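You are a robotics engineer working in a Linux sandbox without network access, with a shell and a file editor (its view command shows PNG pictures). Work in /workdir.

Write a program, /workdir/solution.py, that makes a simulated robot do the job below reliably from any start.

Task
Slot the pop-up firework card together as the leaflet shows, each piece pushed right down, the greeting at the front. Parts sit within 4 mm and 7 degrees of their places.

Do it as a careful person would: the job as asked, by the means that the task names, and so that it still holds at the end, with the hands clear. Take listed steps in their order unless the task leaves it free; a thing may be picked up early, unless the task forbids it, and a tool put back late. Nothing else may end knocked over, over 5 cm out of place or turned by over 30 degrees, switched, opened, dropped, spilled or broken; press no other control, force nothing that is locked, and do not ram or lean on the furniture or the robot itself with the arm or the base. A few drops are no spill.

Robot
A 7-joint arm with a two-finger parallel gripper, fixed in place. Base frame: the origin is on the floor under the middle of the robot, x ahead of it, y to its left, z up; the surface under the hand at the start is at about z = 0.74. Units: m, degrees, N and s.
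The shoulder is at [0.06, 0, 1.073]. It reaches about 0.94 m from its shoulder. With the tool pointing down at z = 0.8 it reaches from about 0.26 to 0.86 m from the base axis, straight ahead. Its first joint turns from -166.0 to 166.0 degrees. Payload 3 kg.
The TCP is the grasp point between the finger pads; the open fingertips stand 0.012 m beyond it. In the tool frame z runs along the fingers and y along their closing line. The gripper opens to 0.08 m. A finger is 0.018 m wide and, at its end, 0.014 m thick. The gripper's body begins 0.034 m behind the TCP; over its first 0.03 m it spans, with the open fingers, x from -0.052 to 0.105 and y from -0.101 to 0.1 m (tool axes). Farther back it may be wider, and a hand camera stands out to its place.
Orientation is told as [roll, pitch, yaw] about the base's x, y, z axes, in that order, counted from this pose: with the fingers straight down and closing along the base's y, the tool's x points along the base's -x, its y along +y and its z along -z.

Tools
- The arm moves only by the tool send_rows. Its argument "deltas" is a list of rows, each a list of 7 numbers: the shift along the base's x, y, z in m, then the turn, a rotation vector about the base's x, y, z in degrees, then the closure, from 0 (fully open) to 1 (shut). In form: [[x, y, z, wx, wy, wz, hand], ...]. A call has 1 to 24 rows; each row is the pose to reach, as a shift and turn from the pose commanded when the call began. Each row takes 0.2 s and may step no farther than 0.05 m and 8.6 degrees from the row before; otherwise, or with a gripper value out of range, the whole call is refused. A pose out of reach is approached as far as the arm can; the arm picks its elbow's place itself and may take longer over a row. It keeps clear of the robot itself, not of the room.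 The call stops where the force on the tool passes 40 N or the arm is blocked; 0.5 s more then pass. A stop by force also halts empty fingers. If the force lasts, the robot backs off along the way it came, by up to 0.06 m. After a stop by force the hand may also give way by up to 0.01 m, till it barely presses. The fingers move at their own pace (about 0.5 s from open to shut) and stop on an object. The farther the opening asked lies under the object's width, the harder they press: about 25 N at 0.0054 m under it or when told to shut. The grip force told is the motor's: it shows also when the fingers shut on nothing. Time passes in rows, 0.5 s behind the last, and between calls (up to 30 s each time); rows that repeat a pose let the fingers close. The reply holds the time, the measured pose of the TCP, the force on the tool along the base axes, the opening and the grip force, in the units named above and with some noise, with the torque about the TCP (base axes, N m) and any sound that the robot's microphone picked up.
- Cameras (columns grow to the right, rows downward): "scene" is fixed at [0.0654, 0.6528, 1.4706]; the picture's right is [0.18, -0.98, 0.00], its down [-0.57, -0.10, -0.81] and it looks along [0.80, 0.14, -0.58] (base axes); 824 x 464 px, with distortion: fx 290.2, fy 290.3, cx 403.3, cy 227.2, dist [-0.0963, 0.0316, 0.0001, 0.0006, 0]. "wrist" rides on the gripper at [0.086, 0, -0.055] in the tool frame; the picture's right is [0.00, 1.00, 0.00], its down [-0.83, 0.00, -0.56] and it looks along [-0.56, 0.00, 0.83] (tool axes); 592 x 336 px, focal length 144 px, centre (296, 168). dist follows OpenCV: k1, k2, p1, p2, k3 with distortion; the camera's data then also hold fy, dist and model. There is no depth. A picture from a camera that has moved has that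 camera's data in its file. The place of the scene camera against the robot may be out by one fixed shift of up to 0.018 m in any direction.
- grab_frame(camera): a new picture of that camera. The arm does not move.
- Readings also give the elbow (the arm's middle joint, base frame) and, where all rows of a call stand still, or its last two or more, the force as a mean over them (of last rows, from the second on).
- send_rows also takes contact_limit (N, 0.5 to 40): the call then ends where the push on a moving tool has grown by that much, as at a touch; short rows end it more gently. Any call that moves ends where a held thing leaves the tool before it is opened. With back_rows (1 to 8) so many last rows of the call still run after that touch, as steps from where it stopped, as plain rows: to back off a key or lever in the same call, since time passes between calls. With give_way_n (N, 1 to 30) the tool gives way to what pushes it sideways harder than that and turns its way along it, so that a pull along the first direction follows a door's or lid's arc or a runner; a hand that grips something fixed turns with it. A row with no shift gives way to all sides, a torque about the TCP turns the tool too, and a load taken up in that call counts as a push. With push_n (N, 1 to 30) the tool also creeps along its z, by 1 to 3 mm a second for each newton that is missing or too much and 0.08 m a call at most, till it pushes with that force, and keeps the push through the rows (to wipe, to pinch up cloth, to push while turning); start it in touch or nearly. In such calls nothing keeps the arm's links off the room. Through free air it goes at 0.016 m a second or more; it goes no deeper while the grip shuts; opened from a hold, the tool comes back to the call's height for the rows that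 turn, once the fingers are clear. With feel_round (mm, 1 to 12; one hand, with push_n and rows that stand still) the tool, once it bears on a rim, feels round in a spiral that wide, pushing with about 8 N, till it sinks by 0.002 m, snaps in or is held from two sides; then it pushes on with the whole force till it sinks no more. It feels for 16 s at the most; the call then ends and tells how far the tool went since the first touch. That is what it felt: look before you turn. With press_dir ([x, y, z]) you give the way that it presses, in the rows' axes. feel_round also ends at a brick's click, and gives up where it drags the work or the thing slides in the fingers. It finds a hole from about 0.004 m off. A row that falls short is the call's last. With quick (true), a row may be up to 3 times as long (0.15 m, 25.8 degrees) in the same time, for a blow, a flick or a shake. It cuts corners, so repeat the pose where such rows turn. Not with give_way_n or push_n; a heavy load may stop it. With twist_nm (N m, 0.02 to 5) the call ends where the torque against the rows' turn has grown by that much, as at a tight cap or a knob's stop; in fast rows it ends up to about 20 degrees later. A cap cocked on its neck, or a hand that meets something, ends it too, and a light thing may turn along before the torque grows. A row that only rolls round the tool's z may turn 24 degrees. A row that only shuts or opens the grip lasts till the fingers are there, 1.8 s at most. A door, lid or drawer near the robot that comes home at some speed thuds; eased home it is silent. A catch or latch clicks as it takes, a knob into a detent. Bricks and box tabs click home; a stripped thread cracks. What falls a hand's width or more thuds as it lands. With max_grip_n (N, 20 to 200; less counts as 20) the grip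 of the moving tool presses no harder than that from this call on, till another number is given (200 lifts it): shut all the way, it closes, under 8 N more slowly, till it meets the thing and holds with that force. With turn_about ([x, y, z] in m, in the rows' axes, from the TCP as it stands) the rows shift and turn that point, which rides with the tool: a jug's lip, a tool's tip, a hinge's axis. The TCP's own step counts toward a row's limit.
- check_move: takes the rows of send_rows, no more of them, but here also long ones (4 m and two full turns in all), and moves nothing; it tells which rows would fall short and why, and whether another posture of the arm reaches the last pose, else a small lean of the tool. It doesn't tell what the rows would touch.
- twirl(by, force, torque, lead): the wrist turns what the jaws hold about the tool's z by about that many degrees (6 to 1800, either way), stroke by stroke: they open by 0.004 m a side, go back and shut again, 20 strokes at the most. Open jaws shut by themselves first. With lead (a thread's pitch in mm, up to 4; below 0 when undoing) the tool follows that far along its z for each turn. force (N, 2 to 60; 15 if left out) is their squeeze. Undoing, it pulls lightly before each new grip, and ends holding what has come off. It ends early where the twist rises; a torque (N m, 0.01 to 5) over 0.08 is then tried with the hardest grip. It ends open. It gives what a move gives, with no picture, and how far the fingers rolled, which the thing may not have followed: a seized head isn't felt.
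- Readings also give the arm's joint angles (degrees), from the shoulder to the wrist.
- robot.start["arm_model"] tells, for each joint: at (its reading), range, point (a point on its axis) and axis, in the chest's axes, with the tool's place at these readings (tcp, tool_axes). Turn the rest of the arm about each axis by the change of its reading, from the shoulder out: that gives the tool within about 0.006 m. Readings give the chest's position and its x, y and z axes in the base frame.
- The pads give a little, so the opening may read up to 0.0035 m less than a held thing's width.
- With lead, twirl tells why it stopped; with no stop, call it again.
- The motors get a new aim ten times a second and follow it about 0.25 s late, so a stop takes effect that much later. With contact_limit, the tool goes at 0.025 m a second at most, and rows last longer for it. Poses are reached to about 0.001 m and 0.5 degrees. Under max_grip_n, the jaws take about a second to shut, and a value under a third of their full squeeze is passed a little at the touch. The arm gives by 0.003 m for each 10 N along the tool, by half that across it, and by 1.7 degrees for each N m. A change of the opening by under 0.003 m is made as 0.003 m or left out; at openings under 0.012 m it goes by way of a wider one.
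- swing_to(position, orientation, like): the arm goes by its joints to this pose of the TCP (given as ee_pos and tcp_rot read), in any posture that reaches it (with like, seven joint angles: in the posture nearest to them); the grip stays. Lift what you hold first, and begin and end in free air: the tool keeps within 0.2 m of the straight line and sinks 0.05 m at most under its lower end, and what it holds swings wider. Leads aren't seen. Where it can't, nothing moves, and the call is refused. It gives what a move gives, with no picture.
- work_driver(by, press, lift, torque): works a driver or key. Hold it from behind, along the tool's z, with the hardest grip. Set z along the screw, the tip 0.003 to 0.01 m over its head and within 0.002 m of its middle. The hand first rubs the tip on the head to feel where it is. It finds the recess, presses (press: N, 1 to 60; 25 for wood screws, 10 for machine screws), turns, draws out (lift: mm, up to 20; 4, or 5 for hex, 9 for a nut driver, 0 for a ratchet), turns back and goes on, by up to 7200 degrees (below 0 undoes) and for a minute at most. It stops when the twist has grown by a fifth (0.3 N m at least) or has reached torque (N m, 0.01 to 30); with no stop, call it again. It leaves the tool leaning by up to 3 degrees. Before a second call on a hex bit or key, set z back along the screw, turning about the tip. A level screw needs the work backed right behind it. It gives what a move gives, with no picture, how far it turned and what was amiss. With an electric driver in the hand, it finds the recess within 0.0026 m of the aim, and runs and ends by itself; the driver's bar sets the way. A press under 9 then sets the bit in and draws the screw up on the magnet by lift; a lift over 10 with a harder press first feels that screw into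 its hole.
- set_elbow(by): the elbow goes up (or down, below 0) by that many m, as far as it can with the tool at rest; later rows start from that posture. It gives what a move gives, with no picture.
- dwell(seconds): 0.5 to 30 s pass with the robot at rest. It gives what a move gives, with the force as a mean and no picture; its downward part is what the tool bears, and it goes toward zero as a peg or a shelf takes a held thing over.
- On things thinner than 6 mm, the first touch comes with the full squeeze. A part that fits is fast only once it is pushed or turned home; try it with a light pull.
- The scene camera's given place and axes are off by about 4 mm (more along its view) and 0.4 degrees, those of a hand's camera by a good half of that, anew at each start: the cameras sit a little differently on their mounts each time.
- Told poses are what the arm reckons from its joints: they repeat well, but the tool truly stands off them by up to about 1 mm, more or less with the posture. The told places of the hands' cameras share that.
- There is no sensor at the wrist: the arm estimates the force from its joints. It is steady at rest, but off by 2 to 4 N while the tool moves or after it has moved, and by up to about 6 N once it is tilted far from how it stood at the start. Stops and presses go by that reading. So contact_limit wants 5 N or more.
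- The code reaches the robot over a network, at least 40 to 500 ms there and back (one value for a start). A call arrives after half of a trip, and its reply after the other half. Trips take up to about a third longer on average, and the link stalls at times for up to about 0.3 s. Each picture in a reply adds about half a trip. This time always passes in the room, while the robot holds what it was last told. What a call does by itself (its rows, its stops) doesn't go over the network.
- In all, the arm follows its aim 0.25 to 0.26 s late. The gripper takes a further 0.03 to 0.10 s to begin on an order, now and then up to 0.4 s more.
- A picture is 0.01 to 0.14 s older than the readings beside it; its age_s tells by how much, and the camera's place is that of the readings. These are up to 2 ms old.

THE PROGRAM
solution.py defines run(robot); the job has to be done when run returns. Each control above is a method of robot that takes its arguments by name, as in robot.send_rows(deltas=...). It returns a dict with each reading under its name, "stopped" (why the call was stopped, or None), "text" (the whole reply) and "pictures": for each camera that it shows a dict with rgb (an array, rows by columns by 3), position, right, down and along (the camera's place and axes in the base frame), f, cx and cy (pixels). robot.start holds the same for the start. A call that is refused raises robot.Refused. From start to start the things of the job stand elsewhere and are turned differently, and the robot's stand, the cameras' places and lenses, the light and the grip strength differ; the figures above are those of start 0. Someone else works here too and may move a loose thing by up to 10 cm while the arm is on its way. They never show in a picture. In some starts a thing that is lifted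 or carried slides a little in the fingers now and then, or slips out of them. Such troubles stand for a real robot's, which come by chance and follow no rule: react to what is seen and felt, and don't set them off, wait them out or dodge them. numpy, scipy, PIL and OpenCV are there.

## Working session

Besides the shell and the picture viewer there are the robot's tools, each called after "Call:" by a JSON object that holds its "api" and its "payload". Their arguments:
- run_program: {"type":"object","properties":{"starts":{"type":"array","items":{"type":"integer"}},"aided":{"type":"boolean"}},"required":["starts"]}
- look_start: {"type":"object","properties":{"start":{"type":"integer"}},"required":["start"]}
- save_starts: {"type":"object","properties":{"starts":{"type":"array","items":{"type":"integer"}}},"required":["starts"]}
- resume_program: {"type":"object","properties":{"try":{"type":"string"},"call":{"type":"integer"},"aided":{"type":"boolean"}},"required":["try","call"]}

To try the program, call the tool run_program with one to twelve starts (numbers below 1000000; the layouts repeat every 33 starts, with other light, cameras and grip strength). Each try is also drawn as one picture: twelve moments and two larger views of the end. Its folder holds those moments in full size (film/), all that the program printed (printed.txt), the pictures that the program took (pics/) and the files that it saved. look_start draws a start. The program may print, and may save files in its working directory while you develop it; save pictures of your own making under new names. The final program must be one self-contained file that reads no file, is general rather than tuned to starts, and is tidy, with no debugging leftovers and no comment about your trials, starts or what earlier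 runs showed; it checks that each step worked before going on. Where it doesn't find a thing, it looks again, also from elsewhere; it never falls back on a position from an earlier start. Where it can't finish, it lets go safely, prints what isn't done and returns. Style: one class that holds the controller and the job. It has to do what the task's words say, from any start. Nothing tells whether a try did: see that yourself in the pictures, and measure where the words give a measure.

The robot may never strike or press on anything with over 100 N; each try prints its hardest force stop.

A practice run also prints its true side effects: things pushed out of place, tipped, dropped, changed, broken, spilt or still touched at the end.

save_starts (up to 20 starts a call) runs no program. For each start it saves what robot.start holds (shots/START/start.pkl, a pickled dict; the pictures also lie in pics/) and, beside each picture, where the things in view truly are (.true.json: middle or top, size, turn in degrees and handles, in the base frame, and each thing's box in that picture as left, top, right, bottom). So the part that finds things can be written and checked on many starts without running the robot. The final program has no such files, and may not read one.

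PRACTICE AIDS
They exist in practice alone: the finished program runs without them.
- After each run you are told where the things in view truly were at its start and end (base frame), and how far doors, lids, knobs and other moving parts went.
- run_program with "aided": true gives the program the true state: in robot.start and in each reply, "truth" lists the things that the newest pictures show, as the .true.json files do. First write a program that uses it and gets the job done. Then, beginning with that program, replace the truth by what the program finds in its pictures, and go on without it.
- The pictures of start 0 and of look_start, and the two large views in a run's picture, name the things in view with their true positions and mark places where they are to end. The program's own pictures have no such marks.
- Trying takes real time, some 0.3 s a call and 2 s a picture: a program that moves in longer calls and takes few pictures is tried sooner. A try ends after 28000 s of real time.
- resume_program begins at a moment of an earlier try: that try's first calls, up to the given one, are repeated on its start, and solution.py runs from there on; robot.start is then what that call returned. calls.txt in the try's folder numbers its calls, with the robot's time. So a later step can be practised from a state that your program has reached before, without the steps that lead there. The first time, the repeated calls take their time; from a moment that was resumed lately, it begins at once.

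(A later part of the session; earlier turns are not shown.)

```bash
cd /workdir && wc -l core.py dev.py && cat core.py
```

```text
  765 core.py
   71 dev.py
  836 total
"""Slots the pop-up firework card together, guided by the wrist camera and by touch.

A pose on the table is (x, y, yaw). In a thing's own frame x points to the right, y to the back
and z up from the table. The hand's frame is the base frame turned with the tool, at the TCP.
"""
import itertools
from types import SimpleNamespace as Record

import cv2
import numpy as np
from scipy.spatial import ConvexHull, cKDTree
from scipy.spatial.transform import Rotation

MM = 1e-3
UP = np.array([0.0, 0.0, 1.0])
TABLE = 0.74
REACH = 0.78
CLEAR = 0.945
WIDE = 0.08
BODY = 34 * MM

# The leaflet's rows from front to back: name, height in mm, colours from left to right.
LEAFLET = (("short", 63.5, ("pink", "yellow", "teal")),
           ("medium", 89.5, ("yellow", "teal", "pink")),
           ("tall", 115.5, ("teal", "pink", "yellow")))
HUES = {"pink": 335, "yellow": 46, "teal": 180}
HEAD = 17.5 * MM


def heading(yaw):
    return np.array([np.cos(np.radians(yaw)), np.sin(np.radians(yaw)), 0.0])


def wrap(angle, period=360):
    return (angle + period / 2) % period - period / 2


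def turned(angles):
    return Rotation.from_euler("xyz", angles, degrees=True)


def to_world(pose, points):
    axes = np.array([heading(pose[2]), heading(pose[2] + 90), UP])
    return np.asarray(points, float) @ axes + [pose[0], pose[1], TABLE]


def to_local(pose, points):
    axes = np.array([heading(pose[2]), heading(pose[2] + 90), UP])
    return (np.asarray(points, float) - [pose[0], pose[1], TABLE]) @ axes.T


def box(x, y, length, width, low, high):
    """The two corners, in m, of a box whose middle, size and heights are in mm."""
    return np.array([[x - length / 2, y - width / 2, low], [x + length / 2, y + width / 2, high]]) * MM


def edge_points(boxes, spacing=3 * MM):
    """Points along the edges of boxes: place, direction, and the way out of the box."""
    found = []
    for corners, axis, (i, j) in itertools.product(boxes, range(3), np.ndindex(2, 2)):
        a, b = (axis + 1) % 3, (axis + 2) % 3
        low, high = corners[0, axis] + 2 * MM, corners[1, axis] - 2 * MM
        for t in np.linspace(low, high, int(max(high - low, 0) / spacing + 0.99)):
            row = np.zeros((3, 3))
            row[0, [axis, a, b]] = t, corners[i, a], corners[j, b]
            row[1, axis] = 1
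            row[2, [a, b]] = 2 * i - 1, 2 * j - 1
            found.append(row)
    return np.array(found)


def blocked(starts, end, boxes):
    """Which of the straight lines from starts to end pass through one of the boxes."""
    step = np.where(np.abs(end - starts) < 1e-9, 1e-9, end - starts)
    t = (np.asarray(boxes)[None] - starts[:, None, None]) / step[:, None, None]
    enter, leave = t.min(2).max(2), t.max(2).min(2)
    return ((leave > np.maximum(enter, 0)) & (enter < 1)).any(1)


def distance(pose, corners, points):
    """The least level distance from a box to the points, negative where one lies inside it."""
    local = to_local(pose, points).reshape(-1, 3)[:, :2]
    out = np.maximum(corners[0, :2] - local, local - corners[1, :2])
    return np.min(np.linalg.norm(np.maximum(out, 0), axis=1) + np.minimum(out.max(1), 0), initial=1.0)


def outline(thing, pose):
    low, high = thing.boxes[0]
    t = np.linspace(0, 1, 12)[:, None]
    corners = np.array([low, [high[0], low[1], 0], [high[0], high[1], 0], [low[0], high[1], 0]])
    return to_world(pose, np.vstack([a + t * (b - a) for a, b in zip(corners, np.roll(corners, 1, 0))]))


def hand_room(tcp, yaw, tops):
    """The level distance from the gripper's body and camera to the tops that stand as high as they do."""
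    tops = tops[tops[:, 2] > tcp[2] + BODY - 6 * MM]
    return min(distance([*tcp[:2], yaw], part, tops) for part in (box(0, 0, 104, 202, 0, 0), box(-81, 0, 58, 110, 0, 0)))


def sample(image, pixels):
    pixels = np.asarray(pixels, np.float32)
    flat = pixels.reshape(len(pixels), -1, 2)
    values = cv2.remap(image, flat, None, cv2.INTER_CUBIC, borderMode=cv2.BORDER_REPLICATE)
    return values.reshape(pixels.shape[:-1] + image.shape[2:])


def make_view(picture, gap):
    """A wrist picture, balanced on the grey of the room, with its slopes in linear light."""
    rgb = picture["rgb"].astype(np.float32)
    room = rgb[:210].reshape(-1, 3)
    room = room[room.sum(1) > 0.6 * np.median(room.sum(1))]
    warmth = (room[:, 0] - room[:, 2]) / room.sum(1)
    rgb = rgb / np.median(room[warmth <= np.percentile(warmth, 40)], 0)
    tones = cv2.GaussianBlur(cv2.cvtColor(rgb ** 2.2 / 2.2, cv2.COLOR_RGB2YCrCb), (0, 0), 0.6)
    return Record(rgb=rgb, light=cv2.GaussianBlur(rgb.mean(2), (0, 0), 2) + 0.1, slopes=np.gradient(tones, axis=(1, 0)),
                  gap=gap, f=picture["f"], centre=np.array([picture["cx"], picture["cy"]]) - 0.5,
                  place=np.array(picture["position"], float),
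                  axes=np.array([picture["right"], picture["down"], picture["along"]], float))


def camera(view, mount):
    """The camera's place and axes; mount is its shift and turn from where it is told to sit."""
    return view.place + mount[:3] @ view.axes, Rotation.from_rotvec(mount[3:], degrees=True).as_matrix().T @ view.axes


def project(view, mount, points):
    place, axes = camera(view, mount)
    local = (points - place) @ axes.T
    return view.centre + view.f * local[..., :2] / np.maximum(local[..., 2:], 1e-3)


def in_sight(view, pixels):
    """Which pixels lie in the picture and are not covered by the gripper."""
    u, v = np.abs(pixels[..., 0] - view.centre[0]), pixels[..., 1] - view.centre[1]
    finger = (v > 36) & (u > 690 * view.gap - 5) & (u < 28 + 790 * view.gap + (v - 36) * (0.5 + 5.3 * view.gap))
    return (u < view.centre[0] - 5) & (v > 5 - view.centre[1]) & (v < 118) & ~finger


def wood(rgb):
    return np.clip(((rgb[..., 0] - rgb[..., 2]) / (rgb.sum(-1) + 0.3) - 0.05) / 0.03, -1, 1)


def navy(rgb):
    return np.clip(np.minimum((0.55 - rgb[..., :2].mean(-1)) / 0.15, (rgb[..., 2] - rgb[..., 0] + 0.05) / 0.05), -1, 1)


def tinted(rgb, colour):
    hue, saturation, value = np.moveaxis(cv2.cvtColor(np.maximum(rgb, 0), cv2.COLOR_RGB2HSV), -1, 0)
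    least = 0.6 if colour == "yellow" else 0.35
    return (np.clip((35 - np.abs(wrap(hue - HUES[colour]))) / 15, 0, 1) * np.clip((saturation - least) / 0.15, 0, 1)
            * np.clip((value - 0.1) / 0.1, 0, 1))


def visible_edges(view, mount, thing, pose, rough):
    """The edge points of a thing that this view shows, with their pixels and outward normals."""
    place, along, out = np.moveaxis(thing.edges, 1, 0)
    eye = to_local(pose, camera(view, mount)[0])
    lifted = place + 0.3 * MM * out * np.where(place[:, 2:] < 1e-6, [1, 1, -1], 1)
    pixels = project(view, mount, to_world(pose, place))
    tangent = project(view, mount, to_world(pose, place + MM * along)) - pixels
    length = np.linalg.norm(tangent, axis=1)
    normal = tangent[:, ::-1] * [1, -1] / np.maximum(length, 1e-9)[:, None]
    outward = project(view, mount, to_world(pose, place + 0.1 * MM * out)) - pixels
    normal *= np.where((outward * normal).sum(1) < 0, -1, 1)[:, None]
    faces = ((eye - place) * out > 0).sum(1)
    creases = len(thing.boxes) > 1 and not rough
    keep = in_sight(view, pixels) & ~blocked(lifted, eye, thing.boxes) & (length > 0.1) & ((faces == 1) | (creases & (faces == 2)))
    if rough:
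        keep &= place[:, 2] <= thing.boxes[0][1, 2]
        keep &= (np.abs(place[:, :2]) > thing.boxes[0][1, :2] - MM).any(1)
    place, pixels, normal = place[keep], pixels[keep], normal[keep]
    keep = np.ones(len(place), bool)
    if creases and len(place):
        i, j = cKDTree(pixels).query_pairs(3.5, output_type="ndarray").T
        apart = np.abs(((pixels[i] - pixels[j]) * normal[i]).sum(1))
        crowded = (np.abs((normal[i] * normal[j]).sum(1)) > 0.9) & (apart > 0.3) & (apart < 2.5)
        keep[i[crowded]] = keep[j[crowded]] = False
    return place[keep], pixels[keep], normal[keep]


def find_edges(view, pixels, normal, reach, material=None):
    """For each point the offset along its normal to the best step in the picture, and that step's height.

    With a material, the step sought is the one where that material ends.
    """
    steps = np.arange(-reach, reach + 0.01, 0.25)
    line = pixels[:, None] + steps[:, None] * normal[:, None]
    if material:
        inner, outer = (material(sample(view.rgb, line + side * normal[:, None])) for side in (-1.5, 1.5))
        height = 0.1 * cv2.GaussianBlur(np.maximum(inner - outer, 0), (13, 1), 3)
    else:
        slope = sum(sample(view.slopes[k], line) * normal[:, None, k:k + 1] for k in (0, 1))
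        height = np.linalg.norm(slope, axis=2) / sample(view.light, pixels)[:, None]
    peak = (height[:, 1:-1] >= height[:, :-2]) & (height[:, 1:-1] > height[:, 2:])
    best = np.argmax(peak * height[:, 1:-1] * np.exp(-(steps[1:-1] / reach) ** 2), 1)
    rows = np.arange(len(best))
    a, b, c = (height[rows, best + k] for k in range(3))
    return steps[best + 1] + 0.125 * np.clip((a - c) / np.minimum(a - 2 * b + c, -1e-9), -1, 1), b * peak[rows, best]


def fit(thing, pose, views, mount, rough=(), fine=(4, 2.5, 1.5, 1.5), calibrate=False):
    """Moves a thing until its edges lie on those of the views; gives pose, mount and the share of edges found."""
    x = np.r_[pose, mount]
    free = 9 if calibrate else 3
    scale = np.array([MM, MM, 0.3, MM, MM, MM, 0.2, 0.2, 0.2])[:free]
    prior = np.array([0.01, 0.01, 0.01, 0.1, 0.1, 0.1, 0.25, 0.25, 0.25])[:free]
    share = 0.0
    for reach, material in [(r, thing.material) for r in rough] + [(r, None) for r in fine]:
        matches, height = [], []
        for view in views:
            place, pixels, normal = visible_edges(view, x[3:], thing, x[:3], material is not None)
            if len(place):
                offset, step = find_edges(view, pixels, normal, reach, material)
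                matches.append((view, place, pixels + offset[:, None] * normal, normal))
                height.extend(step)
        if len(height) < 60:
            return x[:3], x[3:], 0.0

        def misses(x):
            return np.concatenate([((project(view, x[3:], to_world(x[:3], place)) - seen) * normal).sum(1)
                                   for view, place, seen, normal in matches])

        height = np.array(height)
        slopes = np.array([misses(x + np.pad(step, (0, 9 - free))) - misses(x) for step in np.diag(scale)]).T
        for _ in range(5):
            miss = misses(x)
            weight = height ** 2 / (height ** 2 + 0.05 ** 2) / (1 + (miss / (0.25 * reach)) ** 2) ** 2
            pull = prior * np.r_[0, 0, 0, x[3:free] / scale[3:]]
            x[:free] -= scale * np.linalg.solve(slopes.T @ (slopes * weight[:, None]) + np.diag(prior),
                                                slopes.T @ (weight * miss) + pull)
        share = float(np.mean((np.abs(misses(x)) < 0.6) & (height > 0.02)))
    return x[:3], x[3:], share


def search(thing, views, mount, centre, radius, cell=4 * MM):
    """The likeliest places and yaws of a thing, judged by its material in a plan of the table."""
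    size = thing.boxes[0][1]
    ticks = np.arange(-radius - 0.2, radius + 0.2, cell)
    x, y = np.meshgrid(ticks + centre[0], ticks + centre[1])
    total, seen = np.zeros(x.shape), np.zeros(x.shape)
    for view in views:
        pixels = project(view, mount, np.dstack([x, y, np.full(x.shape, TABLE + min(size[2], 0.025))]))
        shown = in_sight(view, pixels)
        total += shown * thing.material(sample(view.rgb, pixels))
        seen += shown
    plan = np.float32(total / np.maximum(seen, 1))
    dx, dy = np.meshgrid(*[np.arange(-48, 49) * cell] * 2)
    yaws, scores = np.arange(0, 180, 5), []
    for yaw in yaws:
        c, s = heading(yaw)[:2]
        beyond = np.maximum(np.abs(dx * c + dy * s) - size[0], np.abs(dy * c - dx * s) - size[1])
        inside, rim, ring = beyond < 0, (beyond < 0) & (beyond > -0.016), (beyond > 0) & (beyond < 0.02)
        scores.append(cv2.filter2D(plan, -1, np.float32(inside / inside.sum() + rim / rim.sum() - 2 * ring / ring.sum()) / 4))
    best, turn = np.max(scores, 0), np.argmax(scores, 0)
    best[np.hypot(x - centre[0], y - centre[1]) > radius] = -1
    poses = []
    while len(poses) < 4 and best.max() > 0.3:
        i = np.unravel_index(np.argmax(best), best.shape)
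        poses.append(np.array([x[i], y[i], yaws[turn[i]]]))
        best[np.hypot(x - x[i], y - y[i]) < 0.08] = -1
    return poses


def find_head(views, mount, pose, middle, colour, span=12):
    """How well a firework's head of this colour shows near its middle, and how far off it is along x and y."""
    shifts = np.array(list(itertools.product(np.arange(-span, span + 0.1, 0.75), repeat=2))) * MM
    spokes = np.array([heading(a)[[1, 2, 0]] for a in range(15, 360, 15)])
    spokes = spokes[spokes[:, 2] > -0.9]
    places = middle + np.pad(shifts, ((0, 0), (0, 1)))
    scores = []
    for view in views:
        eye = to_local(pose, camera(view, mount)[0]) - middle
        rings = [project(view, mount, to_world(pose, places[:, None] + r * MM * spokes)) for r in (12.5, 14, 18, 20)]
        if abs(eye[1]) > 0.35 * np.linalg.norm(eye) and in_sight(view, rings[0]).mean() > 0.9:
            tint = cv2.GaussianBlur(tinted(view.rgb, colour), (0, 0), 0.7)
            scores.append(sum(sign * sample(tint, ring).mean(1) for sign, ring in zip((0.5, 0.5, -0.5, -0.5), rings)))
    score = np.mean(scores, 0) if scores else np.zeros(len(shifts))
    weight = np.exp((score - score.max()) / 0.02)
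    return score.max(), weight @ shifts / weight.sum()


def find_slide(view, mount, tcp, angles, piece, foot):
    """How a held piece has moved in the fingers: forward, up, and its pitch about the TCP in degrees."""
    slides = np.array(list(itertools.product(np.arange(-3, 3.1, 0.25) * MM, np.arange(-10, 2.1, 0.25) * MM,
                                             np.arange(-6, 6.1, 0.2))))
    forward, up, pitch = slides.T[:, :, None]
    x, z = (piece.corners + foot[[0, 2]]).T
    c, s = np.cos(np.radians(pitch)), np.sin(np.radians(pitch))
    corners = np.stack([x * c + z * s + forward, 0 * (x * c), z * c - x * s + up], -1)
    hand = turned(angles).as_matrix()
    rows = project(view, mount, tcp + corners @ hand.T)[..., 1]
    top, bottom = project(view, mount, tcp + np.array([[-0.07, 0, -0.05], [0.05, 0, 0]]) @ hand.T)
    v = np.arange(40, 290, 0.25)
    line = np.c_[top[0] + (v - top[1]) * (bottom[0] - top[0]) / (bottom[1] - top[1]), v]
    slope = [sample(view.slopes[1], line + [side, 0]) / sample(view.light, line)[:, None] for side in (-0.6, 0.6, -6, 6)]
    middle, beside = (slope[0] + slope[1]) / 2, (slope[2] + slope[3]) / 2
    step = np.minimum(np.linalg.norm(middle, axis=1), np.linalg.norm(middle - beside, axis=1))
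    score = np.log(0.01 + np.interp(rows, v, step)) @ piece.weights
    score -= 0.5 * ((slides / [1.5 * MM, 8 * MM, 4.0]) ** 2).sum(1)
    return slides[np.argmax(score)]
< truncated lines 305-500 >
... = to_world(self.base.pose, np.dstack([x, np.full(x.shape, 0.0625 * side), z]))
        rgb = sample(view.rgb, project(view, self.mount, wall))
        warmth = rgb[..., 0] - rgb[..., 2]
        return np.percentile(warmth, 95) - np.median(warmth)

    def read_colours(self):
        """Finds which end of the cut-out board is its front, and which colour stands in which pocket."""
        views = []
        for turn in (-20, 25, 0):
            views.append(self.look_at(self.board.pose, self.azimuth(self.board.pose) + turn, 0.17, 0.97))
            if not self.track(self.board, views[-1]):
                views = []
            readings = []
            for half in (0, 180):
                pose, homes, scores = self.board.pose + [0, 0, half], [], []
                for row in (self.cutouts[i:i + 3] for i in (0, 3, 6)):
                    pockets = [np.r_[x * MM, row[0].home[1:]] for x in (-66, 0, 66)]
                    match = [[find_head(views, self.mount, pose, pocket + (piece.height - HEAD) * UP, piece.colour, 4.5)[0]
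                              for pocket in pockets] for piece in row]
                    order = max(itertools.permutations(range(3)), key=lambda o: sum(m[k] for m, k in zip(match, o)))
                    homes += [pockets[k] for k in order]
                    scores += [m[k] for m, k in zip(match, order)]
                readings.append((min(scores), pose, homes))
            score, pose, homes = max(readings, key=lambda reading: reading[0])
            if score > 0.25:
                self.board.pose = pose
                for piece, home in zip(self.cutouts, homes):
                    piece.home = home
                return
        raise RuntimeError("the nine cut-outs are not all to be seen on their board")

    # Making room

    def grip_point(self, piece, pose, place):
        return to_world(pose, place + (piece.height - piece.depth) * UP)

    def tops(self, pieces, base=None):
        """Points along the top edges of these pieces, where they now stand."""
        points = [np.zeros((0, 3))]
        for piece in pieces:
            pose, place = (self.base.pose if base is None else base, piece.slot) if piece.placed else (piece.holder.pose, piece.home)
            points.append(to_world(pose, place + piece.height * UP + np.linspace(-0.5, 0.5, 7)[:, None] * piece.width * heading(piece.turn)))
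        return np.vstack(points)

    def on_table(self, point):
        """How far a point lies inside the area that the things covered at first."""
        return -np.max(self.hull[:, :2] @ point[:2] + self.hull[:, 2])

    def rail(self, pose):
        return to_world(pose, [0, -85 * MM, 25 * MM])

    def rack_spot(self, pieces, base):
        """The nearest pose of the strut board that brings these pieces within reach and leaves the base room."""
        now = self.rack.pose
        beyond = max(self.radius(to_world(now, piece.home)) for piece in pieces) - REACH
        if beyond <= 0:
            return now
        card = np.vstack([self.tops([p for p in self.cutouts if p.placed]), outline(self.base, self.base.pose) + 50 * MM * UP])
        options = []
        for way, turn, extra in itertools.product(range(-60, 61, 10), (0, -10, 10), (4 * MM, 10 * MM, 20 * MM)):
            shift = -(beyond / np.cos(np.radians(way)) + extra) * heading(self.azimuth(to_world(now, pieces[-1].home)) + way)
            pose = now + [*shift[:2], turn]
            if max(self.radius(to_world(pose, piece.home)) for piece in pieces) < REACH:
                room = self.on_table(pose) - 15 * MM
                if base is not None:
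                    room = min([room, hand_room(self.rail(pose), pose[2] + 90, card)] + [
                        distance(now + t * (pose - now), self.rack.boxes[0], outline(self.base, base)) for t in (0.5, 1)])
                options.append((min(room, 20 * MM) - 0.2 * np.linalg.norm(shift) - abs(turn) * 0.3 * MM, room, pose))
        _, room, pose = max(options, key=lambda option: option[0], default=(0, -1, now))
        if room < 2 * MM and base is not None:
            raise RuntimeError(f"there is no room to bring the {pieces[0].name} within reach")
        return pose

    def base_spot(self, yaw):
        """The pose near the base's own that leaves the hand and the boards the most room."""
        now, later = self.base.pose, self.rack_spot([self.backdrop], None)
        first = self.tops(self.cutouts + [self.backdrop])
        options = []
        for x, y in itertools.product(np.arange(-45, 46, 5) * MM, np.arange(-45, 11, 5) * MM):
            pose = np.r_[(now + x * heading(yaw) + y * heading(yaw + 90))[:2], yaw]
            middle = to_world(pose, [0, 0, 0])
            rooms = [distance(thing.pose, thing.boxes[0], middle) - 85 * MM for thing in (self.board, self.rack)]
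            rooms += [distance(later, self.rack.boxes[0], outline(self.base, pose)), REACH - 0.03 - self.radius(pose),
                      self.on_table(pose) - min(self.on_table(now) - 20 * MM, 45 * MM), 68 * MM - np.hypot(x, y)]
            rooms += [hand_room(self.grip_point(piece, pose, piece.slot), yaw + piece.turn, first)
                      for piece in self.struts[::2] + self.cutouts[:3:2]]
            options.append((min(min(rooms), 25 * MM) - 0.15 * np.hypot(x, y), pose))
        return max(options, key=lambda option: option[0])[1]

    def slide(self, thing, spot, turn, opening, goal, lift):
        """Pinches a thing at a spot of its own frame and takes it along the table to a new pose."""
        self.fingers(opening)
        for _ in range(4):
            start = thing.pose
            self.travel(to_world(start, spot + 0.11 * UP), (0, 0, start[2] + turn))
            if self.track(thing, self.look()):
                break
            if np.abs(outline(thing, thing.pose) - outline(thing, start)).max() > 10 * MM:
                return
        start = thing.pose
        self.go(to_world(start, spot + 0.035 * UP), (0, 0, start[2] + turn))
        if self.move(to_world(start, spot), (0, 0, start[2] + turn), step=5 * MM, contact_limit=8) and self.fingers(0) > 1.5 * MM:
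            change = np.r_[goal[:2] - start[:2], wrap(goal[2] - start[2])]
            count = int(max(np.linalg.norm(change[:2]) / (6 * MM), abs(change[2]) / 4)) + 1
            path = [(start, lift)] + [(start + change * (i + 1) / count, lift) for i in range(count)] + [(start + change, 0)]
            origin, yaw = to_world(start, spot), start[2]
            for i in range(0, len(path), 20):
                part = [(to_world(pose, spot + height * UP), pose[2]) for pose, height in path[i:i + 20]]
                if not self.send([(*(point - origin), 0, 0, angle - yaw) for point, angle in part], contact_limit=15):
                    break
                origin, yaw = part[-1]
            yaw = start[2] + wrap(self.angles[2] - turn - start[2])
            thing.pose = np.r_[(self.tcp - to_world([0, 0, yaw], spot))[:2], yaw]
        self.fingers(opening)
        self.go(self.tcp + 0.03 * UP, self.angles, step=0.01)
        self.rise(TABLE + spot[2] + 0.11)
        self.track(thing, self.look())

    def face_front(self):
        """Turns the base, stroke by stroke, until its greeting faces the way the cut-outs do."""
        front, back = self.greeting(-1), self.greeting(1)
        if back > front:
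            self.base.pose[2] += 180
        goal = self.base_spot(self.board.pose[2])
        behind = self.base.pose[:2] @ heading(goal[2] + 90)[:2] + 0.165
        for _ in range(8):
            now = self.base.pose
            left = wrap(goal[2] - now[2])
            if abs(left) < 8 and np.linalg.norm(goal[:2] - now[:2]) < 8 * MM:
                break
            fence = [to_world([0, 0, goal[2]], [x, behind, 0.15]) for x in np.arange(-1, 1, 0.02)]
            tops = np.vstack([self.tops(self.cutouts + [self.backdrop]), fence])
            strokes = []
            for wall, side, share in itertools.product(range(0, 360, 90), (90, -90), (1, 0.8, 0.6, 0.45, 0.3, 0)):
                spot = (61 if wall % 180 else 65) * MM * heading(wall) + 20 * MM * heading(wall + 90) * (wall % 180 > 0) + 44 * MM * UP
                end = np.r_[goal[:2], now[2] + share * left]
                path = [now + t * (end - now) for t in np.linspace(0, 1, 9)]
                wrist = [self.wrist_turn(to_world(pose, spot), pose[2] + wall + side) for pose in path]
                if -95 < min(wrist) and max(wrist) < 185 and np.abs(np.diff(wrist)).max() < 90:
                    room = min(min(hand_room(to_world(pose, spot), pose[2] + wall + side, tops),
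                                   REACH + 0.01 - self.radius(to_world(pose, spot))) for pose in path)
                    gain = share * abs(left) + 1000 * np.linalg.norm(goal[:2] - now[:2])
                    if room > 3 * MM and gain > 6:
                        strokes.append((min(room, 15 * MM) / MM * 8 + gain + room / MM * 0.1, spot, wall + side, end))
            if not strokes:
                break
            _, spot, turn, end = max(strokes, key=lambda stroke: stroke[0])
            self.slide(self.base, spot, turn, 20 * MM, end, 2 * MM)
        if abs(wrap(goal[2] - self.base.pose[2])) > 25 or self.greeting(-1) < (front + back) / 2:
            raise RuntimeError("the greeting could not be brought to the front")

    def shift_rack(self, plan):
        for _ in range(3):
            goal = plan()
            if np.abs(outline(self.rack, goal) - outline(self.rack, self.rack.pose)).max() < 4 * MM:
                return
            self.slide(self.rack, to_local(self.rack.pose, self.rail(self.rack.pose)), 90, 35 * MM, goal, 0)

    # Building

    def take(self, piece):
        """Picks a piece from its holder, and gives the place of its foot in the hand's frame."""
        holder, opening = piece.holder, 20 * MM
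        self.fingers(opening)
        for _ in range(6):
            if holder is self.rack:
                waiting = [p for p in self.struts if not p.placed] or [piece]
                self.shift_rack(lambda: self.rack_spot(waiting, self.base.pose))
                self.fingers(opening)
            point = self.grip_point(piece, holder.pose, piece.home)
            self.travel(np.r_[point[:2], max(point[2] + 0.045, 0.89)], (0, 0, holder.pose[2] + piece.turn))
            if not self.track(holder, self.look()):
                continue
            point, angles = self.grip_point(piece, holder.pose, piece.home), np.array([0, 0, holder.pose[2] + piece.turn])
            self.go(point + 0.028 * UP, angles)
            if self.move(point, angles, step=5 * MM, contact_limit=8):
                self.settle(point, angles)
                if 1.5 * MM < self.fingers(0) < 5 * MM:
                    foot = turned(self.angles).inv().apply(to_world(holder.pose, piece.home) - self.tcp)
                    self.held, foot[1] = piece, 0
                    self.nudge(0.02 * UP, 5)
                    return foot
            self.fingers(opening)
            self.go(self.tcp + 0.045 * UP, self.angles, step=0.01)
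        raise RuntimeError(f"the {piece.name} could not be picked up")

    def holding(self):
        if self.state["finger_gap"] < 1.2 * MM:
            piece, self.held = self.held, None
            raise RuntimeError(f"the {piece.name} slipped out of the fingers")

    def hand_pose(self, piece, foot, pitch, above, lean=0.0):
        """The hand's pose that holds a piece this far above its seat, leaning forward about the middle of its joint."""
        yaw = self.base.pose[2] + piece.turn
        upright = turned((-lean, 0, yaw))
        hand = upright * turned((0, -pitch, 0))
        joint = to_world(self.base.pose, piece.slot + (above + 18 * MM) * UP)
        return joint - upright.apply(18 * MM * UP) - hand.apply(foot), hand.as_euler("xyz", degrees=True)

    def put(self, piece, first_foot):
        """Lowers the held piece into its slots, presses it home and lets go."""
        height = max(self.tops([p for p in self.pieces if p is not piece])[:, 2].max() + 0.02 - first_foot[2], CLEAR)
        foot, pitch = first_foot, 0.0
        for _ in range(6):
            point, angles = self.hand_pose(piece, foot, pitch, 0)
            self.travel(np.r_[point[:2], height], angles, height)
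            self.holding()
            if not self.track(self.base, self.look()):
                continue
            self.go(*self.hand_pose(piece, foot, pitch, 0.06))
            self.holding()
            view = self.look()
            if not self.track(self.base, view):
                continue
            forward, up, pitch = find_slide(view, self.mount, self.tcp, self.angles, piece, first_foot)
            forward, up, pitch = 0, 0, 0
            foot = turned((0, pitch, 0)).apply(first_foot) + [forward, 0, up]
            if self.insert(piece, foot, pitch):
                self.fingers(13 * MM)
                self.held, piece.placed = None, True
                self.nudge(0.025 * UP, 5)
                return
            self.nudge(0.03 * UP, 6)
        raise RuntimeError(f"the {piece.name} does not go into its slots")

    def insert(self, piece, foot, pitch):
        self.go(*self.hand_pose(piece, foot, pitch, 39 * MM))
        for above in np.arange(36, 2, -3) * MM:
            if not self.move(*self.hand_pose(piece, foot, pitch, above), step=2 * MM, contact_limit=6):
                return False
        if piece.lean:
            self.move(*self.hand_pose(piece, foot, pitch, 2.5 * MM, piece.lean), turn=0.5)
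        point, angles = self.hand_pose(piece, foot, pitch, 2 * MM, piece.lean)
        self.move(point, angles)
        start, pressed = self.tcp[2], 0
        for i in range(1, 12):
            self.nudge(np.r_[0.5 * (point - self.tcp)[:2], -0.6 * MM])
            pressed = self.tcp[2] - (start - 0.6 * MM * i)
            if pressed > 1.1 * MM:
                self.nudge((pressed - 0.3 * MM) * UP, 2)
                break
        return abs(self.tcp[2] - (point[2] - 2 * MM)) < 5 * MM

    def inspect(self):
        views = [self.look_at(self.base.pose, self.base.pose[2] + 90 + turn, 0.09, CLEAR) for turn in (-25, 25)]
        self.track(self.base, views[-1])
        return [find_head(views, self.mount, self.base.pose, piece.slot + (piece.height - HEAD) * UP, piece.colour)
                for piece in self.cutouts]

    def build(self):
        self.survey()
        self.read_colours()
        self.hull = ConvexHull(np.vstack([outline(t, t.pose) for t in (self.base, self.board, self.rack)])[:, :2]).equations
        home = self.rack.pose.copy()
        self.face_front()
        for piece in self.pieces:
            self.put(piece, self.take(piece))
        if np.linalg.norm(self.rack.pose[:2] - home[:2]) > 25 * MM:
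            self.shift_rack(lambda: home)
        self.inspect()

    def run(self):
        try:
            self.build()
        except (RuntimeError, self.robot.Refused) as trouble:
            print(f"Not finished: {trouble}.")


def run(robot):
    CardBuilder(robot).run()
```

```bash
cd /workdir && cat dev.py && ls && ls tmp runs
```

```text
# ---- development logging ----
import pickle, time, traceback
np.set_printoptions(suppress=True, linewidth=200, precision=3)
_Core = CardBuilder
_fs = find_slide
def find_slide(*a):
    r = _fs(*a); print('   slide', (np.array(r[:3]) * [1e3, 1e3, 1]).round(2), *r[3:]); return r
class CardBuilder(_Core):
    n = 0; tag = 'survey'; truth = None; calls = 0
    def send(self, rows, **k):
        r = super().send(rows, **k); self.calls += 1
        self.trace.append((self.tag, rows[-1], self.state['ee_pos'], self.state['tcp_rot'], self.state['wrist_force'], self.state['finger_gap'], self.state['clock']))
        if not r: print('   STOP', self.state['stopped'][:70], self.tcp, self.state['wrist_force'])
        if 'sound' in self.state or 'heard' in self.state['text']: print('   SOUND', [l for l in self.state['text'].split('\n') if 'sound' in l or 'heard' in l])
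        return r
    def look(self):
        o = self.robot.grab_frame(camera='wrist'); p = dict(o['pictures']['wrist'])
        self.truth = o.get('truth')
        p.update(ee=self.state['ee_pos'], rot=self.state['tcp_rot'], gap=self.state['finger_gap'], truth=self.truth, tag=self.tag, mount=self.mount,
                 poses=[t.pose for t in (self.base, self.board, self.rack)], held=self.held and self.held.name, foot=getattr(self, 'lastfoot', None))
        pickle.dump(p, open('v%03d.pkl' % self.n, 'wb')); self.n += 1
        return make_view(p, p['gap'])
    def err(self, thing):
        for t in self.truth or []:
            if t['name'].endswith(thing.name): return ((thing.pose - [*t['centre'][:2], t['yaw']]) * [1e3, 1e3, 0]).round(1)[:2], round(wrap(thing.pose[2] - t['yaw']), 1)
    def track(self, thing, view):
        old = thing.pose.copy(); sh = fit(thing, thing.pose, [view], self.mount)[2]
        r = super().track(thing, view)
        print('  track v%03d' % (self.n - 1), thing.name, r, '%.2f' % sh, ((thing.pose - old) * [1e3, 1e3, 1]).round(2), self.err(thing) or ''); return r
    def locate(self, thing, *a):
        r = super().locate(thing, *a); print(' locate', thing.name, r, thing.pose, r and self.err(thing)); return r
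    def calibrate(self):
        r = super().calibrate(); print(' mount', self.mount * [1e3, 1e3, 1e3, 1, 1, 1]); return r
    def greeting(self, s):
        r = super().greeting(s); print(' greeting', s, round(r, 3)); return r
    def slide(self, thing, spot, turn, opening, goal, lift):
        print(' slide', thing.name, thing.pose, '->', goal, spot, turn); self.tag = 'slide'; return super().slide(thing, spot, turn, opening, goal, lift)
    def card(self):
        if not self.truth: return ''
        o = {}; st = []; bd = ''
        for t in self.truth:
            x, y, z = to_local(self.base.pose, t['centre']) * 1e3
            if abs(x) > 70 or abs(y) > 70 or z > 110: continue
            if 'firework' in t['name']:
                c = round(x / 40); r = ['short', 'medium', 'tall'].index(t['name'].split()[0]); o[r, c] = (x - 40 * c, y + 39 - 26 * r, t['tilt'])
            if 'strut' in t['name']: st.append((round(x), round(y), t['tilt']))
            if 'backd' in t['name']: bd = 'bd %+.0f,%+.0f/%d' % (x, y - 39, t['tilt'])
        return ' '.join('%d,%d/%d' % s for s in sorted(st)) + ' | ' + ' '.join('%+.0f,%+.0f/%d' % o[k] for k in sorted(o)) + ' ' + bd
    def take(self, piece):
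        self.tag = 'take ' + piece.name; self.save(piece)
        print(piece.name, 'clock', self.state['clock'], 'call', self.calls + self.n)
        self.lastfoot = super().take(piece); print('   foot', self.lastfoot * 1e3); return self.lastfoot
    def save(self, piece):
        pickle.dump(dict(mount=self.mount, poses=[t.pose for t in (self.base, self.board, self.rack)], homes=[p.home for p in self.pieces], placed=[p.placed for p in self.pieces], hull=self.hull, opening=self.opening, call=self.calls + self.n), open('state%02d.pk' % self.pieces.index(piece) if False else 'state%02d.pk' % [p.name for p in self.pieces].index(piece.name), 'wb'))
    def insert(self, piece, foot, pitch, *a):
        self.tag = 'insert ' + piece.name; r = super().insert(piece, foot, pitch, *a)
        p, ang = self.hand_pose(piece, foot, pitch, 0, piece.lean)
        print('   insert', r, 'off', ((self.tcp - p) * 1e3).round(1), wrap(self.angles - ang).round(1), self.state['wrist_force']); return r
    def put(self, piece, *a):
        self.tag = 'put ' + piece.name; r = super().put(piece, *a)
        if self.truth: self.tag = 'after'; self.look(); print('   CARD', self.card())
        return r
    def inspect(self):
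        self.tag = 'inspect'; r = super().inspect(); print('HEADS', ' '.join('%.2f(%+.1f,%+.1f)' % (s, *(d * 1e3)) for s, d in r)); print('FINAL', self.card()); return r
    def run(self):
        self.trace = []
        try: super().run()
        except Exception: traceback.print_exc()
        pickle.dump(self.trace, open('trace.pk', 'wb')); print('cpu', time.process_time())
core.py
dev.py
pics
runs
shots
solution.py
start0
tmp
runs:
002_start1
004_start6
005_start6
006_start6
007_start6
008_start6
009_start6
010_start6

tmp:
lean.py
lib.py
m.png
m1.png
mont.py
mount6.npy
ortho.py
show.py
t1.py
t2.py
t3.py
t4.py
t5.py
t6.py
t7.py
tab.py
tab2.py
vis.py
zoom.py
```

```bash
cd /workdir && sed -n 300,505p core.py
```

```text
    return slides[np.argmax(score)]


def make_thing(name, material, boxes):
    return Record(name=name, material=material, boxes=boxes, edges=edge_points(boxes), pose=None)


def make_piece(name, holder, home, slot, turn, width, height, seat, depth, corners, colour=None, lean=0):
    """A flat piece; lengths in mm. turn is the hand's yaw in the frames of holder and base, depth that of the
    grip under the top, and corners are those that the camera sees edge-on, from the middle of the foot."""
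    corners = np.array(corners, float)
    return Record(name=name, holder=holder, home=np.r_[home, 9] * MM, slot=np.r_[slot, seat] * MM, turn=turn,
                  width=width * MM, height=height * MM, depth=depth * MM, corners=corners[:, :2] * MM,
                  weights=corners[:, 2], colour=colour, lean=lean, placed=False)


class CardBuilder:
    """Moves the arm, keeps track of the things on the table and builds the card."""

    def __init__(self, robot):
        self.robot, self.state = robot, robot.start
        self.shoulder = np.array(robot.start["chest position"]) + [0.06, 0, 0]
        self.opening, self.mount, self.held = WIDE, np.zeros(6), None
        self.base = make_thing("base", navy, [box(0, 0, 133, 125, 0, 50)])
        self.board = make_thing("cut-out board", wood, [box(0, 0, 210, 220, 0, 9)] + [
            box(x, y, 34, 16, 9, 23) for x in (-66, 0, 66) for y in (-75, 0, 75)])
        self.rack = make_thing("strut board", wood, [box(0, 0, 190, 250, 0, 9), box(0, 85, 133, 16, 9, 23)] + [
            box(x, -40, 16, 148.5, 9, 23) for x in (-60, 0, 60)])
        self.struts = [make_piece(f"{side} strut", self.rack, (60 * i, -40), (40 * i, 0), 90, 137, 28, 22, -1,
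                                  [(-68.5, 0, 2), (-42.5, 28, 2), (-16.5, 28, 2), (68.5, 28, 1)])
                       for side, i in (("left", -1), ("middle", 0), ("right", 1))]
        self.cutouts = [make_piece(f"{size} {colour} cut-out", self.board, (66 * (i - 1), 75 * (row - 1)),
                                   (40 * (i - 1), 26 * row - 39), 180, 35, height, 26, 5,
                                   [(-11, 0, 2), (-15.2, height - 8.75, 1), (-8.75, height - 2.35, 2)],
                                   colour, 4 if size == "tall" else 0)
                        for row, (size, height, colours) in enumerate(LEAFLET) for i, colour in enumerate(colours)]
        self.backdrop = make_piece("backdrop", self.rack, (0, 85), (0, 39), 180, 121, 138, 26, 8,
                                   [(-60.5, 0, 2), (-60.5, 138, 2), (60.5, 138, 2)])
        self.pieces = self.struts + self.cutouts + [self.backdrop]

    # The arm

    @property
    def tcp(self):
        return np.array(self.state["ee_pos"], float)

    @property
    def angles(self):
        return np.array(self.state["tcp_rot"], float)

    def azimuth(self, point):
        return np.degrees(np.arctan2(point[1] - self.shoulder[1], point[0] - self.shoulder[0]))

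    def radius(self, point):
        return np.hypot(point[0] - self.shoulder[0], point[1] - self.shoulder[1])

    def wrist_turn(self, point, yaw):
        """The hand's yaw against the arm's plane, counted through the middle of the wrist's range."""
        return 45 + wrap(yaw - self.azimuth(point) - 45)

    def send(self, rows, **limits):
        rows = [[float(value) for value in (*row, 1 - self.opening / WIDE)] for row in rows]
        self.state = self.robot.send_rows(deltas=rows, **limits)
        return not self.state["stopped"]

    def move(self, goal, angles, step=0.035, turn=7.0, **limits):
        """Goes straight to a pose from the measured one, which also takes out what the last move missed."""
        goal, angles, start, first = np.array(goal, float), np.array(angles, float), self.tcp, self.angles
        angles[2] = self.azimuth(goal) + self.wrist_turn(goal, angles[2])
        first[2] = self.azimuth(start) + self.wrist_turn(start, first[2])
        count = int(max(np.linalg.norm(goal - start) / step, np.abs(angles - first).sum() / turn)) + 1
        path = [(start + t * (goal - start), turned(first + t * (angles - first))) for t in np.linspace(0, 1, count + 1)]
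        for i in range(0, count, 22):
            origin, back = path[i][0], path[i][1].inv()
            if not self.send([(*(p - origin), *(r * back).as_rotvec(degrees=True)) for p, r in path[i + 1:i + 23]], **limits):
                return False
        return np.linalg.norm(self.tcp - goal) < 5 * MM

    def go(self, goal, angles, **pace):
        if not self.move(goal, angles, **pace):
            raise RuntimeError(f"the hand did not get to {np.round(goal, 3)}: {self.state['stopped'] or 'out of reach'}")

    def settle(self, goal, angles):
        for _ in range(3):
            if np.abs(self.tcp - goal).max() < 0.25 * MM and np.abs(wrap(self.angles - angles)).max() < 0.16:
                break
            self.move(goal, angles)

    def nudge(self, shift, rows=1):
        return self.send([(*(np.asarray(shift) * (i + 1) / rows), 0, 0, 0) for i in range(rows)])

    def fingers(self, opening):
        self.opening = opening
        self.send([np.zeros(6)] * 3)
        return self.state["finger_gap"]

    def rise(self, height):
        if height > self.tcp[2] + 2 * MM:
            self.go([*self.tcp[:2], height], self.angles)

    def travel(self, goal, angles, height=CLEAR):
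        """Goes up, across at a height that clears everything on the table, and down."""
        if np.linalg.norm(self.tcp[:2] - goal[:2]) > 8 * MM or abs(wrap(self.angles[2] - angles[2])) > 5:
            self.rise(height)
            self.go([*goal[:2], max(height, goal[2])], angles)
        if abs(self.tcp[2] - goal[2]) > 2 * MM or np.linalg.norm(self.tcp[:2] - goal[:2]) > 1 * MM:
            self.go(goal, angles)

    # Looking

    def look(self):
        return make_view(self.robot.grab_frame(camera="wrist")["pictures"]["wrist"], self.state["finger_gap"])

    def look_at(self, point, yaw, back, height):
        """A view from behind a point, as seen along this yaw or the nearest that the wrist can take."""
        yaw = self.azimuth(point) + np.clip(self.wrist_turn(point, yaw), -90, 180)
        goal = np.r_[point[:2], height] - back * heading(yaw)
        goal -= max(self.radius(goal) - REACH + 0.03, 0) * heading(self.azimuth(goal))
        self.travel(goal, (0, 0, yaw), min(CLEAR, max(height, self.tcp[2])) if self.held is None else CLEAR)
        return self.look()

    def locate(self, thing, views, centre, radius):
        """Searches the views for a thing; a known one keeps the nearest of the yaws in which it looks alike."""
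        fits = []
        for guess in search(thing, views, self.mount, centre, radius):
            guess = fit(thing, guess, views, self.mount, rough=(14, 10, 6), fine=())[0]
            fits += [fit(thing, guess + [0, 0, turn], views, self.mount, rough=(8, 4))
                     for turn in range(0, 360 if thing is self.rack else 180, 90)]
        pose, _, share = max(fits, key=lambda result: result[2], default=(None, None, 0))
        if share < (0.7 if thing is self.base else 0.55):
            return False
        if thing.pose is not None and thing is not self.rack:
            pose[2] = thing.pose[2] + wrap(pose[2] - thing.pose[2], 180)
        thing.pose = pose
        return True

    def track(self, thing, view):
        """Updates a thing's pose from a near view, and tells whether it still stood where it was thought to."""
        pose, _, share = fit(thing, thing.pose, [view], self.mount)
        shift = np.abs(outline(thing, pose) - outline(thing, thing.pose)).max()
        if share > 0.55 and shift < 8 * MM:
            thing.pose = pose
            return shift < 2 * MM
        self.rise(CLEAR + (self.held.height if self.held else 0) * 0.7)
        self.find_again(thing)
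        return False

    def find_again(self, thing):
        views = [self.look()]
        for turn in (0, 70, -50, None):
            if self.locate(thing, views, thing.pose, 0.2):
                return
            if turn is not None:
                views.append(self.look_at(thing.pose, self.azimuth(thing.pose) + turn, 0.1, 1.03))
        raise RuntimeError(f"the {thing.name} is no longer to be seen")

    def survey(self):
        """Finds the base, calibrates the camera on it, and then finds the boards."""
        first, views = self.azimuth(self.tcp), []
        for azimuth in (first, first / 2 + 10, first / 4, -15, 60):
            views.append(self.look_at(self.shoulder + 0.47 * heading(azimuth), azimuth, 0, 1.05))
            if len(views) > 1 and self.locate(self.base, views[-2:], self.shoulder + 0.6 * heading(azimuth), 0.55):
                break
        else:
            raise RuntimeError("the base is nowhere to be seen")
        views = self.calibrate()
        for thing in (self.board, self.rack):
            for turn in (60, -60, 0, None):
                if self.locate(thing, views, self.base.pose, 0.5):
                    break
                if turn is None:
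                    raise RuntimeError(f"the {thing.name} is nowhere to be seen")
                views = views[-2:] + [self.look_at(self.base.pose, self.azimuth(self.base.pose) + turn, 0.03, 1.03)]

    def calibrate(self):
        """Turns the hand above the base at two heights and solves for how the camera sits on its mount."""
        for _ in range(3):
            azimuth = self.azimuth(self.base.pose)
            self.track(self.base, self.look_at(self.base.pose, azimuth, 0, 0.98))
            self.track(self.base, self.look())
            spot = self.base.pose.copy()
            views = [self.look_at(spot, azimuth + turn, 0, height) for height, turns in
                     ((0.98, (-90, 0, 90, 180)), (0.88, (180, 90, 0, -90))) for turn in turns]
            pose, mount, share = fit(self.base, spot, views, self.mount, fine=(6, 4, 2.5, 1.5, 1.5), calibrate=True)
            if share > 0.88:
                self.base.pose, self.mount = pose, mount
                return views[:4]
        raise RuntimeError("the views of the base do not agree")

    def greeting(self, side):
        """How much yellow print shows on the outside of the base's front (-1) or back (1) wall."""
        for _ in range(3):
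            view = self.look_at(self.base.pose, self.base.pose[2] - 90 * side, 0.09, 0.92)
            if self.track(self.base, view):
                break
        x, z = np.meshgrid(np.linspace(-0.055, 0.055, 110), np.linspace(0.006, 0.033, 28))
        wall = to_world(self.base.pose, np.dstack([x, np.full(x.shape, 0.0625 * side), z]))
        rgb = sample(view.rgb, project(view, self.mount, wall))
        warmth = rgb[..., 0] - rgb[..., 2]
        return np.percentile(warmth, 95) - np.median(warmth)

    def read_colours(self):
        """Finds which end of the cut-out board is its front, and which colour stands in which pocket."""
        views = []
        for turn in (-20, 25, 0):
            views.append(self.look_at(self.board.pose, self.azimuth(self.board.pose) + turn, 0.17, 0.97))
```

```bash
cd /workdir && cat core.py dev.py > solution.py && python3 -c "import solution"
```

```text
(no output)
```

Call:
{"api": "run_program", "payload": {"starts": [6], "aided": true}}

```text
start 6: the program ran to its end; ended at 43 s after 30 calls; force stops 0; side effects: none; picture: runs/011_start6/film.png
truly, at the start (base frame, m): pop-up card base middle [0.57, 0.3, 0.765], turned 146.0 degrees; slotted card strut middle [0.68, 0.161, 0.763], turned 33.0 degrees; slotted card strut middle [0.713, 0.111, 0.763], turned 33.0 degrees; slotted card strut middle [0.746, 0.061, 0.763], turned 33.0 degrees; short firework cut-out middle [0.316, 0.445, 0.781], turned -38.0 degrees; short firework cut-out middle [0.368, 0.405, 0.781], turned -38.0 degrees; short firework cut-out middle [0.264, 0.486, 0.781], turned -38.0 degrees; medium firework cut-out middle [0.414, 0.464, 0.794], turned -38.0 degrees; medium firework cut-out middle [0.31, 0.545, 0.794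], turned -38.0 degrees; medium firework cut-out middle [0.362, 0.504, 0.794], turned -38.0 degrees; tall firework cut-out middle [0.358, 0.606, 0.807], turned -38.0 degrees; tall firework cut-out middle [0.462, 0.524, 0.807], turned -38.0 degrees; tall firework cut-out middle [0.41, 0.565, 0.807], turned -38.0 degrees; night sky backdrop middle [0.815, 0.178, 0.818], turned -57.0 degrees; cut-out board middle [0.362, 0.504, 0.751], turned -38.0 degrees; pop-up card leaflet middle [0.792, 0.538, 0.873], turned -57.0 degrees
truly, at the end (base frame, m): pop-up card base middle [0.57, 0.3, 0.765], turned 146.0 degrees; slotted card strut middle [0.68, 0.161, 0.763], turned 33.0 degrees; slotted card strut middle [0.713, 0.111, 0.763], turned 33.0 degrees; slotted card strut middle [0.746, 0.061, 0.763], turned 33.0 degrees; short firework cut-out middle [0.316, 0.445, 0.781], turned -38.0 degrees; short firework cut-out middle [0.368, 0.405, 0.781], turned -38.0 degrees; short firework cut-out middle [0.264, 0.486, 0.781], turned -38.0 degrees; medium firework cut-out middle [0.414, 0.464, 0.794], turned -38.0 degrees; medium firework cut-out middle [0.31, 0.545, 0.794], turned -38.0 degrees; medium firework cut-out middle [0.362, 0.504, 0.794], turned -38.0 degrees; tall firework cut-out middle [0.358, 0.606, 0.807], turned -38.0 degrees; tall firework cut-out middle [0.462, 0.524, 0.807], turned -38.0 degrees; tall firework cut-out middle [0.41, 0.565, 0.807], turned -38.0 degrees; night sky backdrop middle [0.815, 0.178, 0.818], turned -57.0 degrees; cut-out board middle [0.362, 0.504, 0.751], turned -38.0 degrees
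 locate base True [  0.568   0.299 145.471] (array([-2.3, -0.6]), np.float64(-0.5))
  track v002 base True 0.95 [-0.89  0.27 -0.04] (array([-3.2, -0.3]), np.float64(-0.6))
  track v003 base True 0.97 [ 0.01 -0.16 -0.  ] (array([-3.2, -0.5]), np.float64(-0.6))
 mount [-0.407 -0.213  2.988 -0.208 -0.061 -0.04 ]
 locate cut-out board True [  0.362   0.505 141.909] (array([-0.2,  1.1]), np.float64(179.9))
 locate strut board True [  0.745   0.133 303.289] (array([-1. , -0.2]), np.float64(0.3))
  track v012 cut-out board True 0.76 [ 0.77 -0.56 -0.24] (array([0.5, 0.5]), np.float64(179.7))
  track v013 cut-out board True 0.70 [-0.24  1.12  0.26] (array([0.3, 1.7]), np.float64(179.9))
  track v014 cut-out board True 0.73 [-0.4  -0.69  0.08] (array([-0.1,  1. ]), np.float64(-180.0))
Not finished: the nine cut-outs are not all to be seen on their board.
cpu 5.715188627
```

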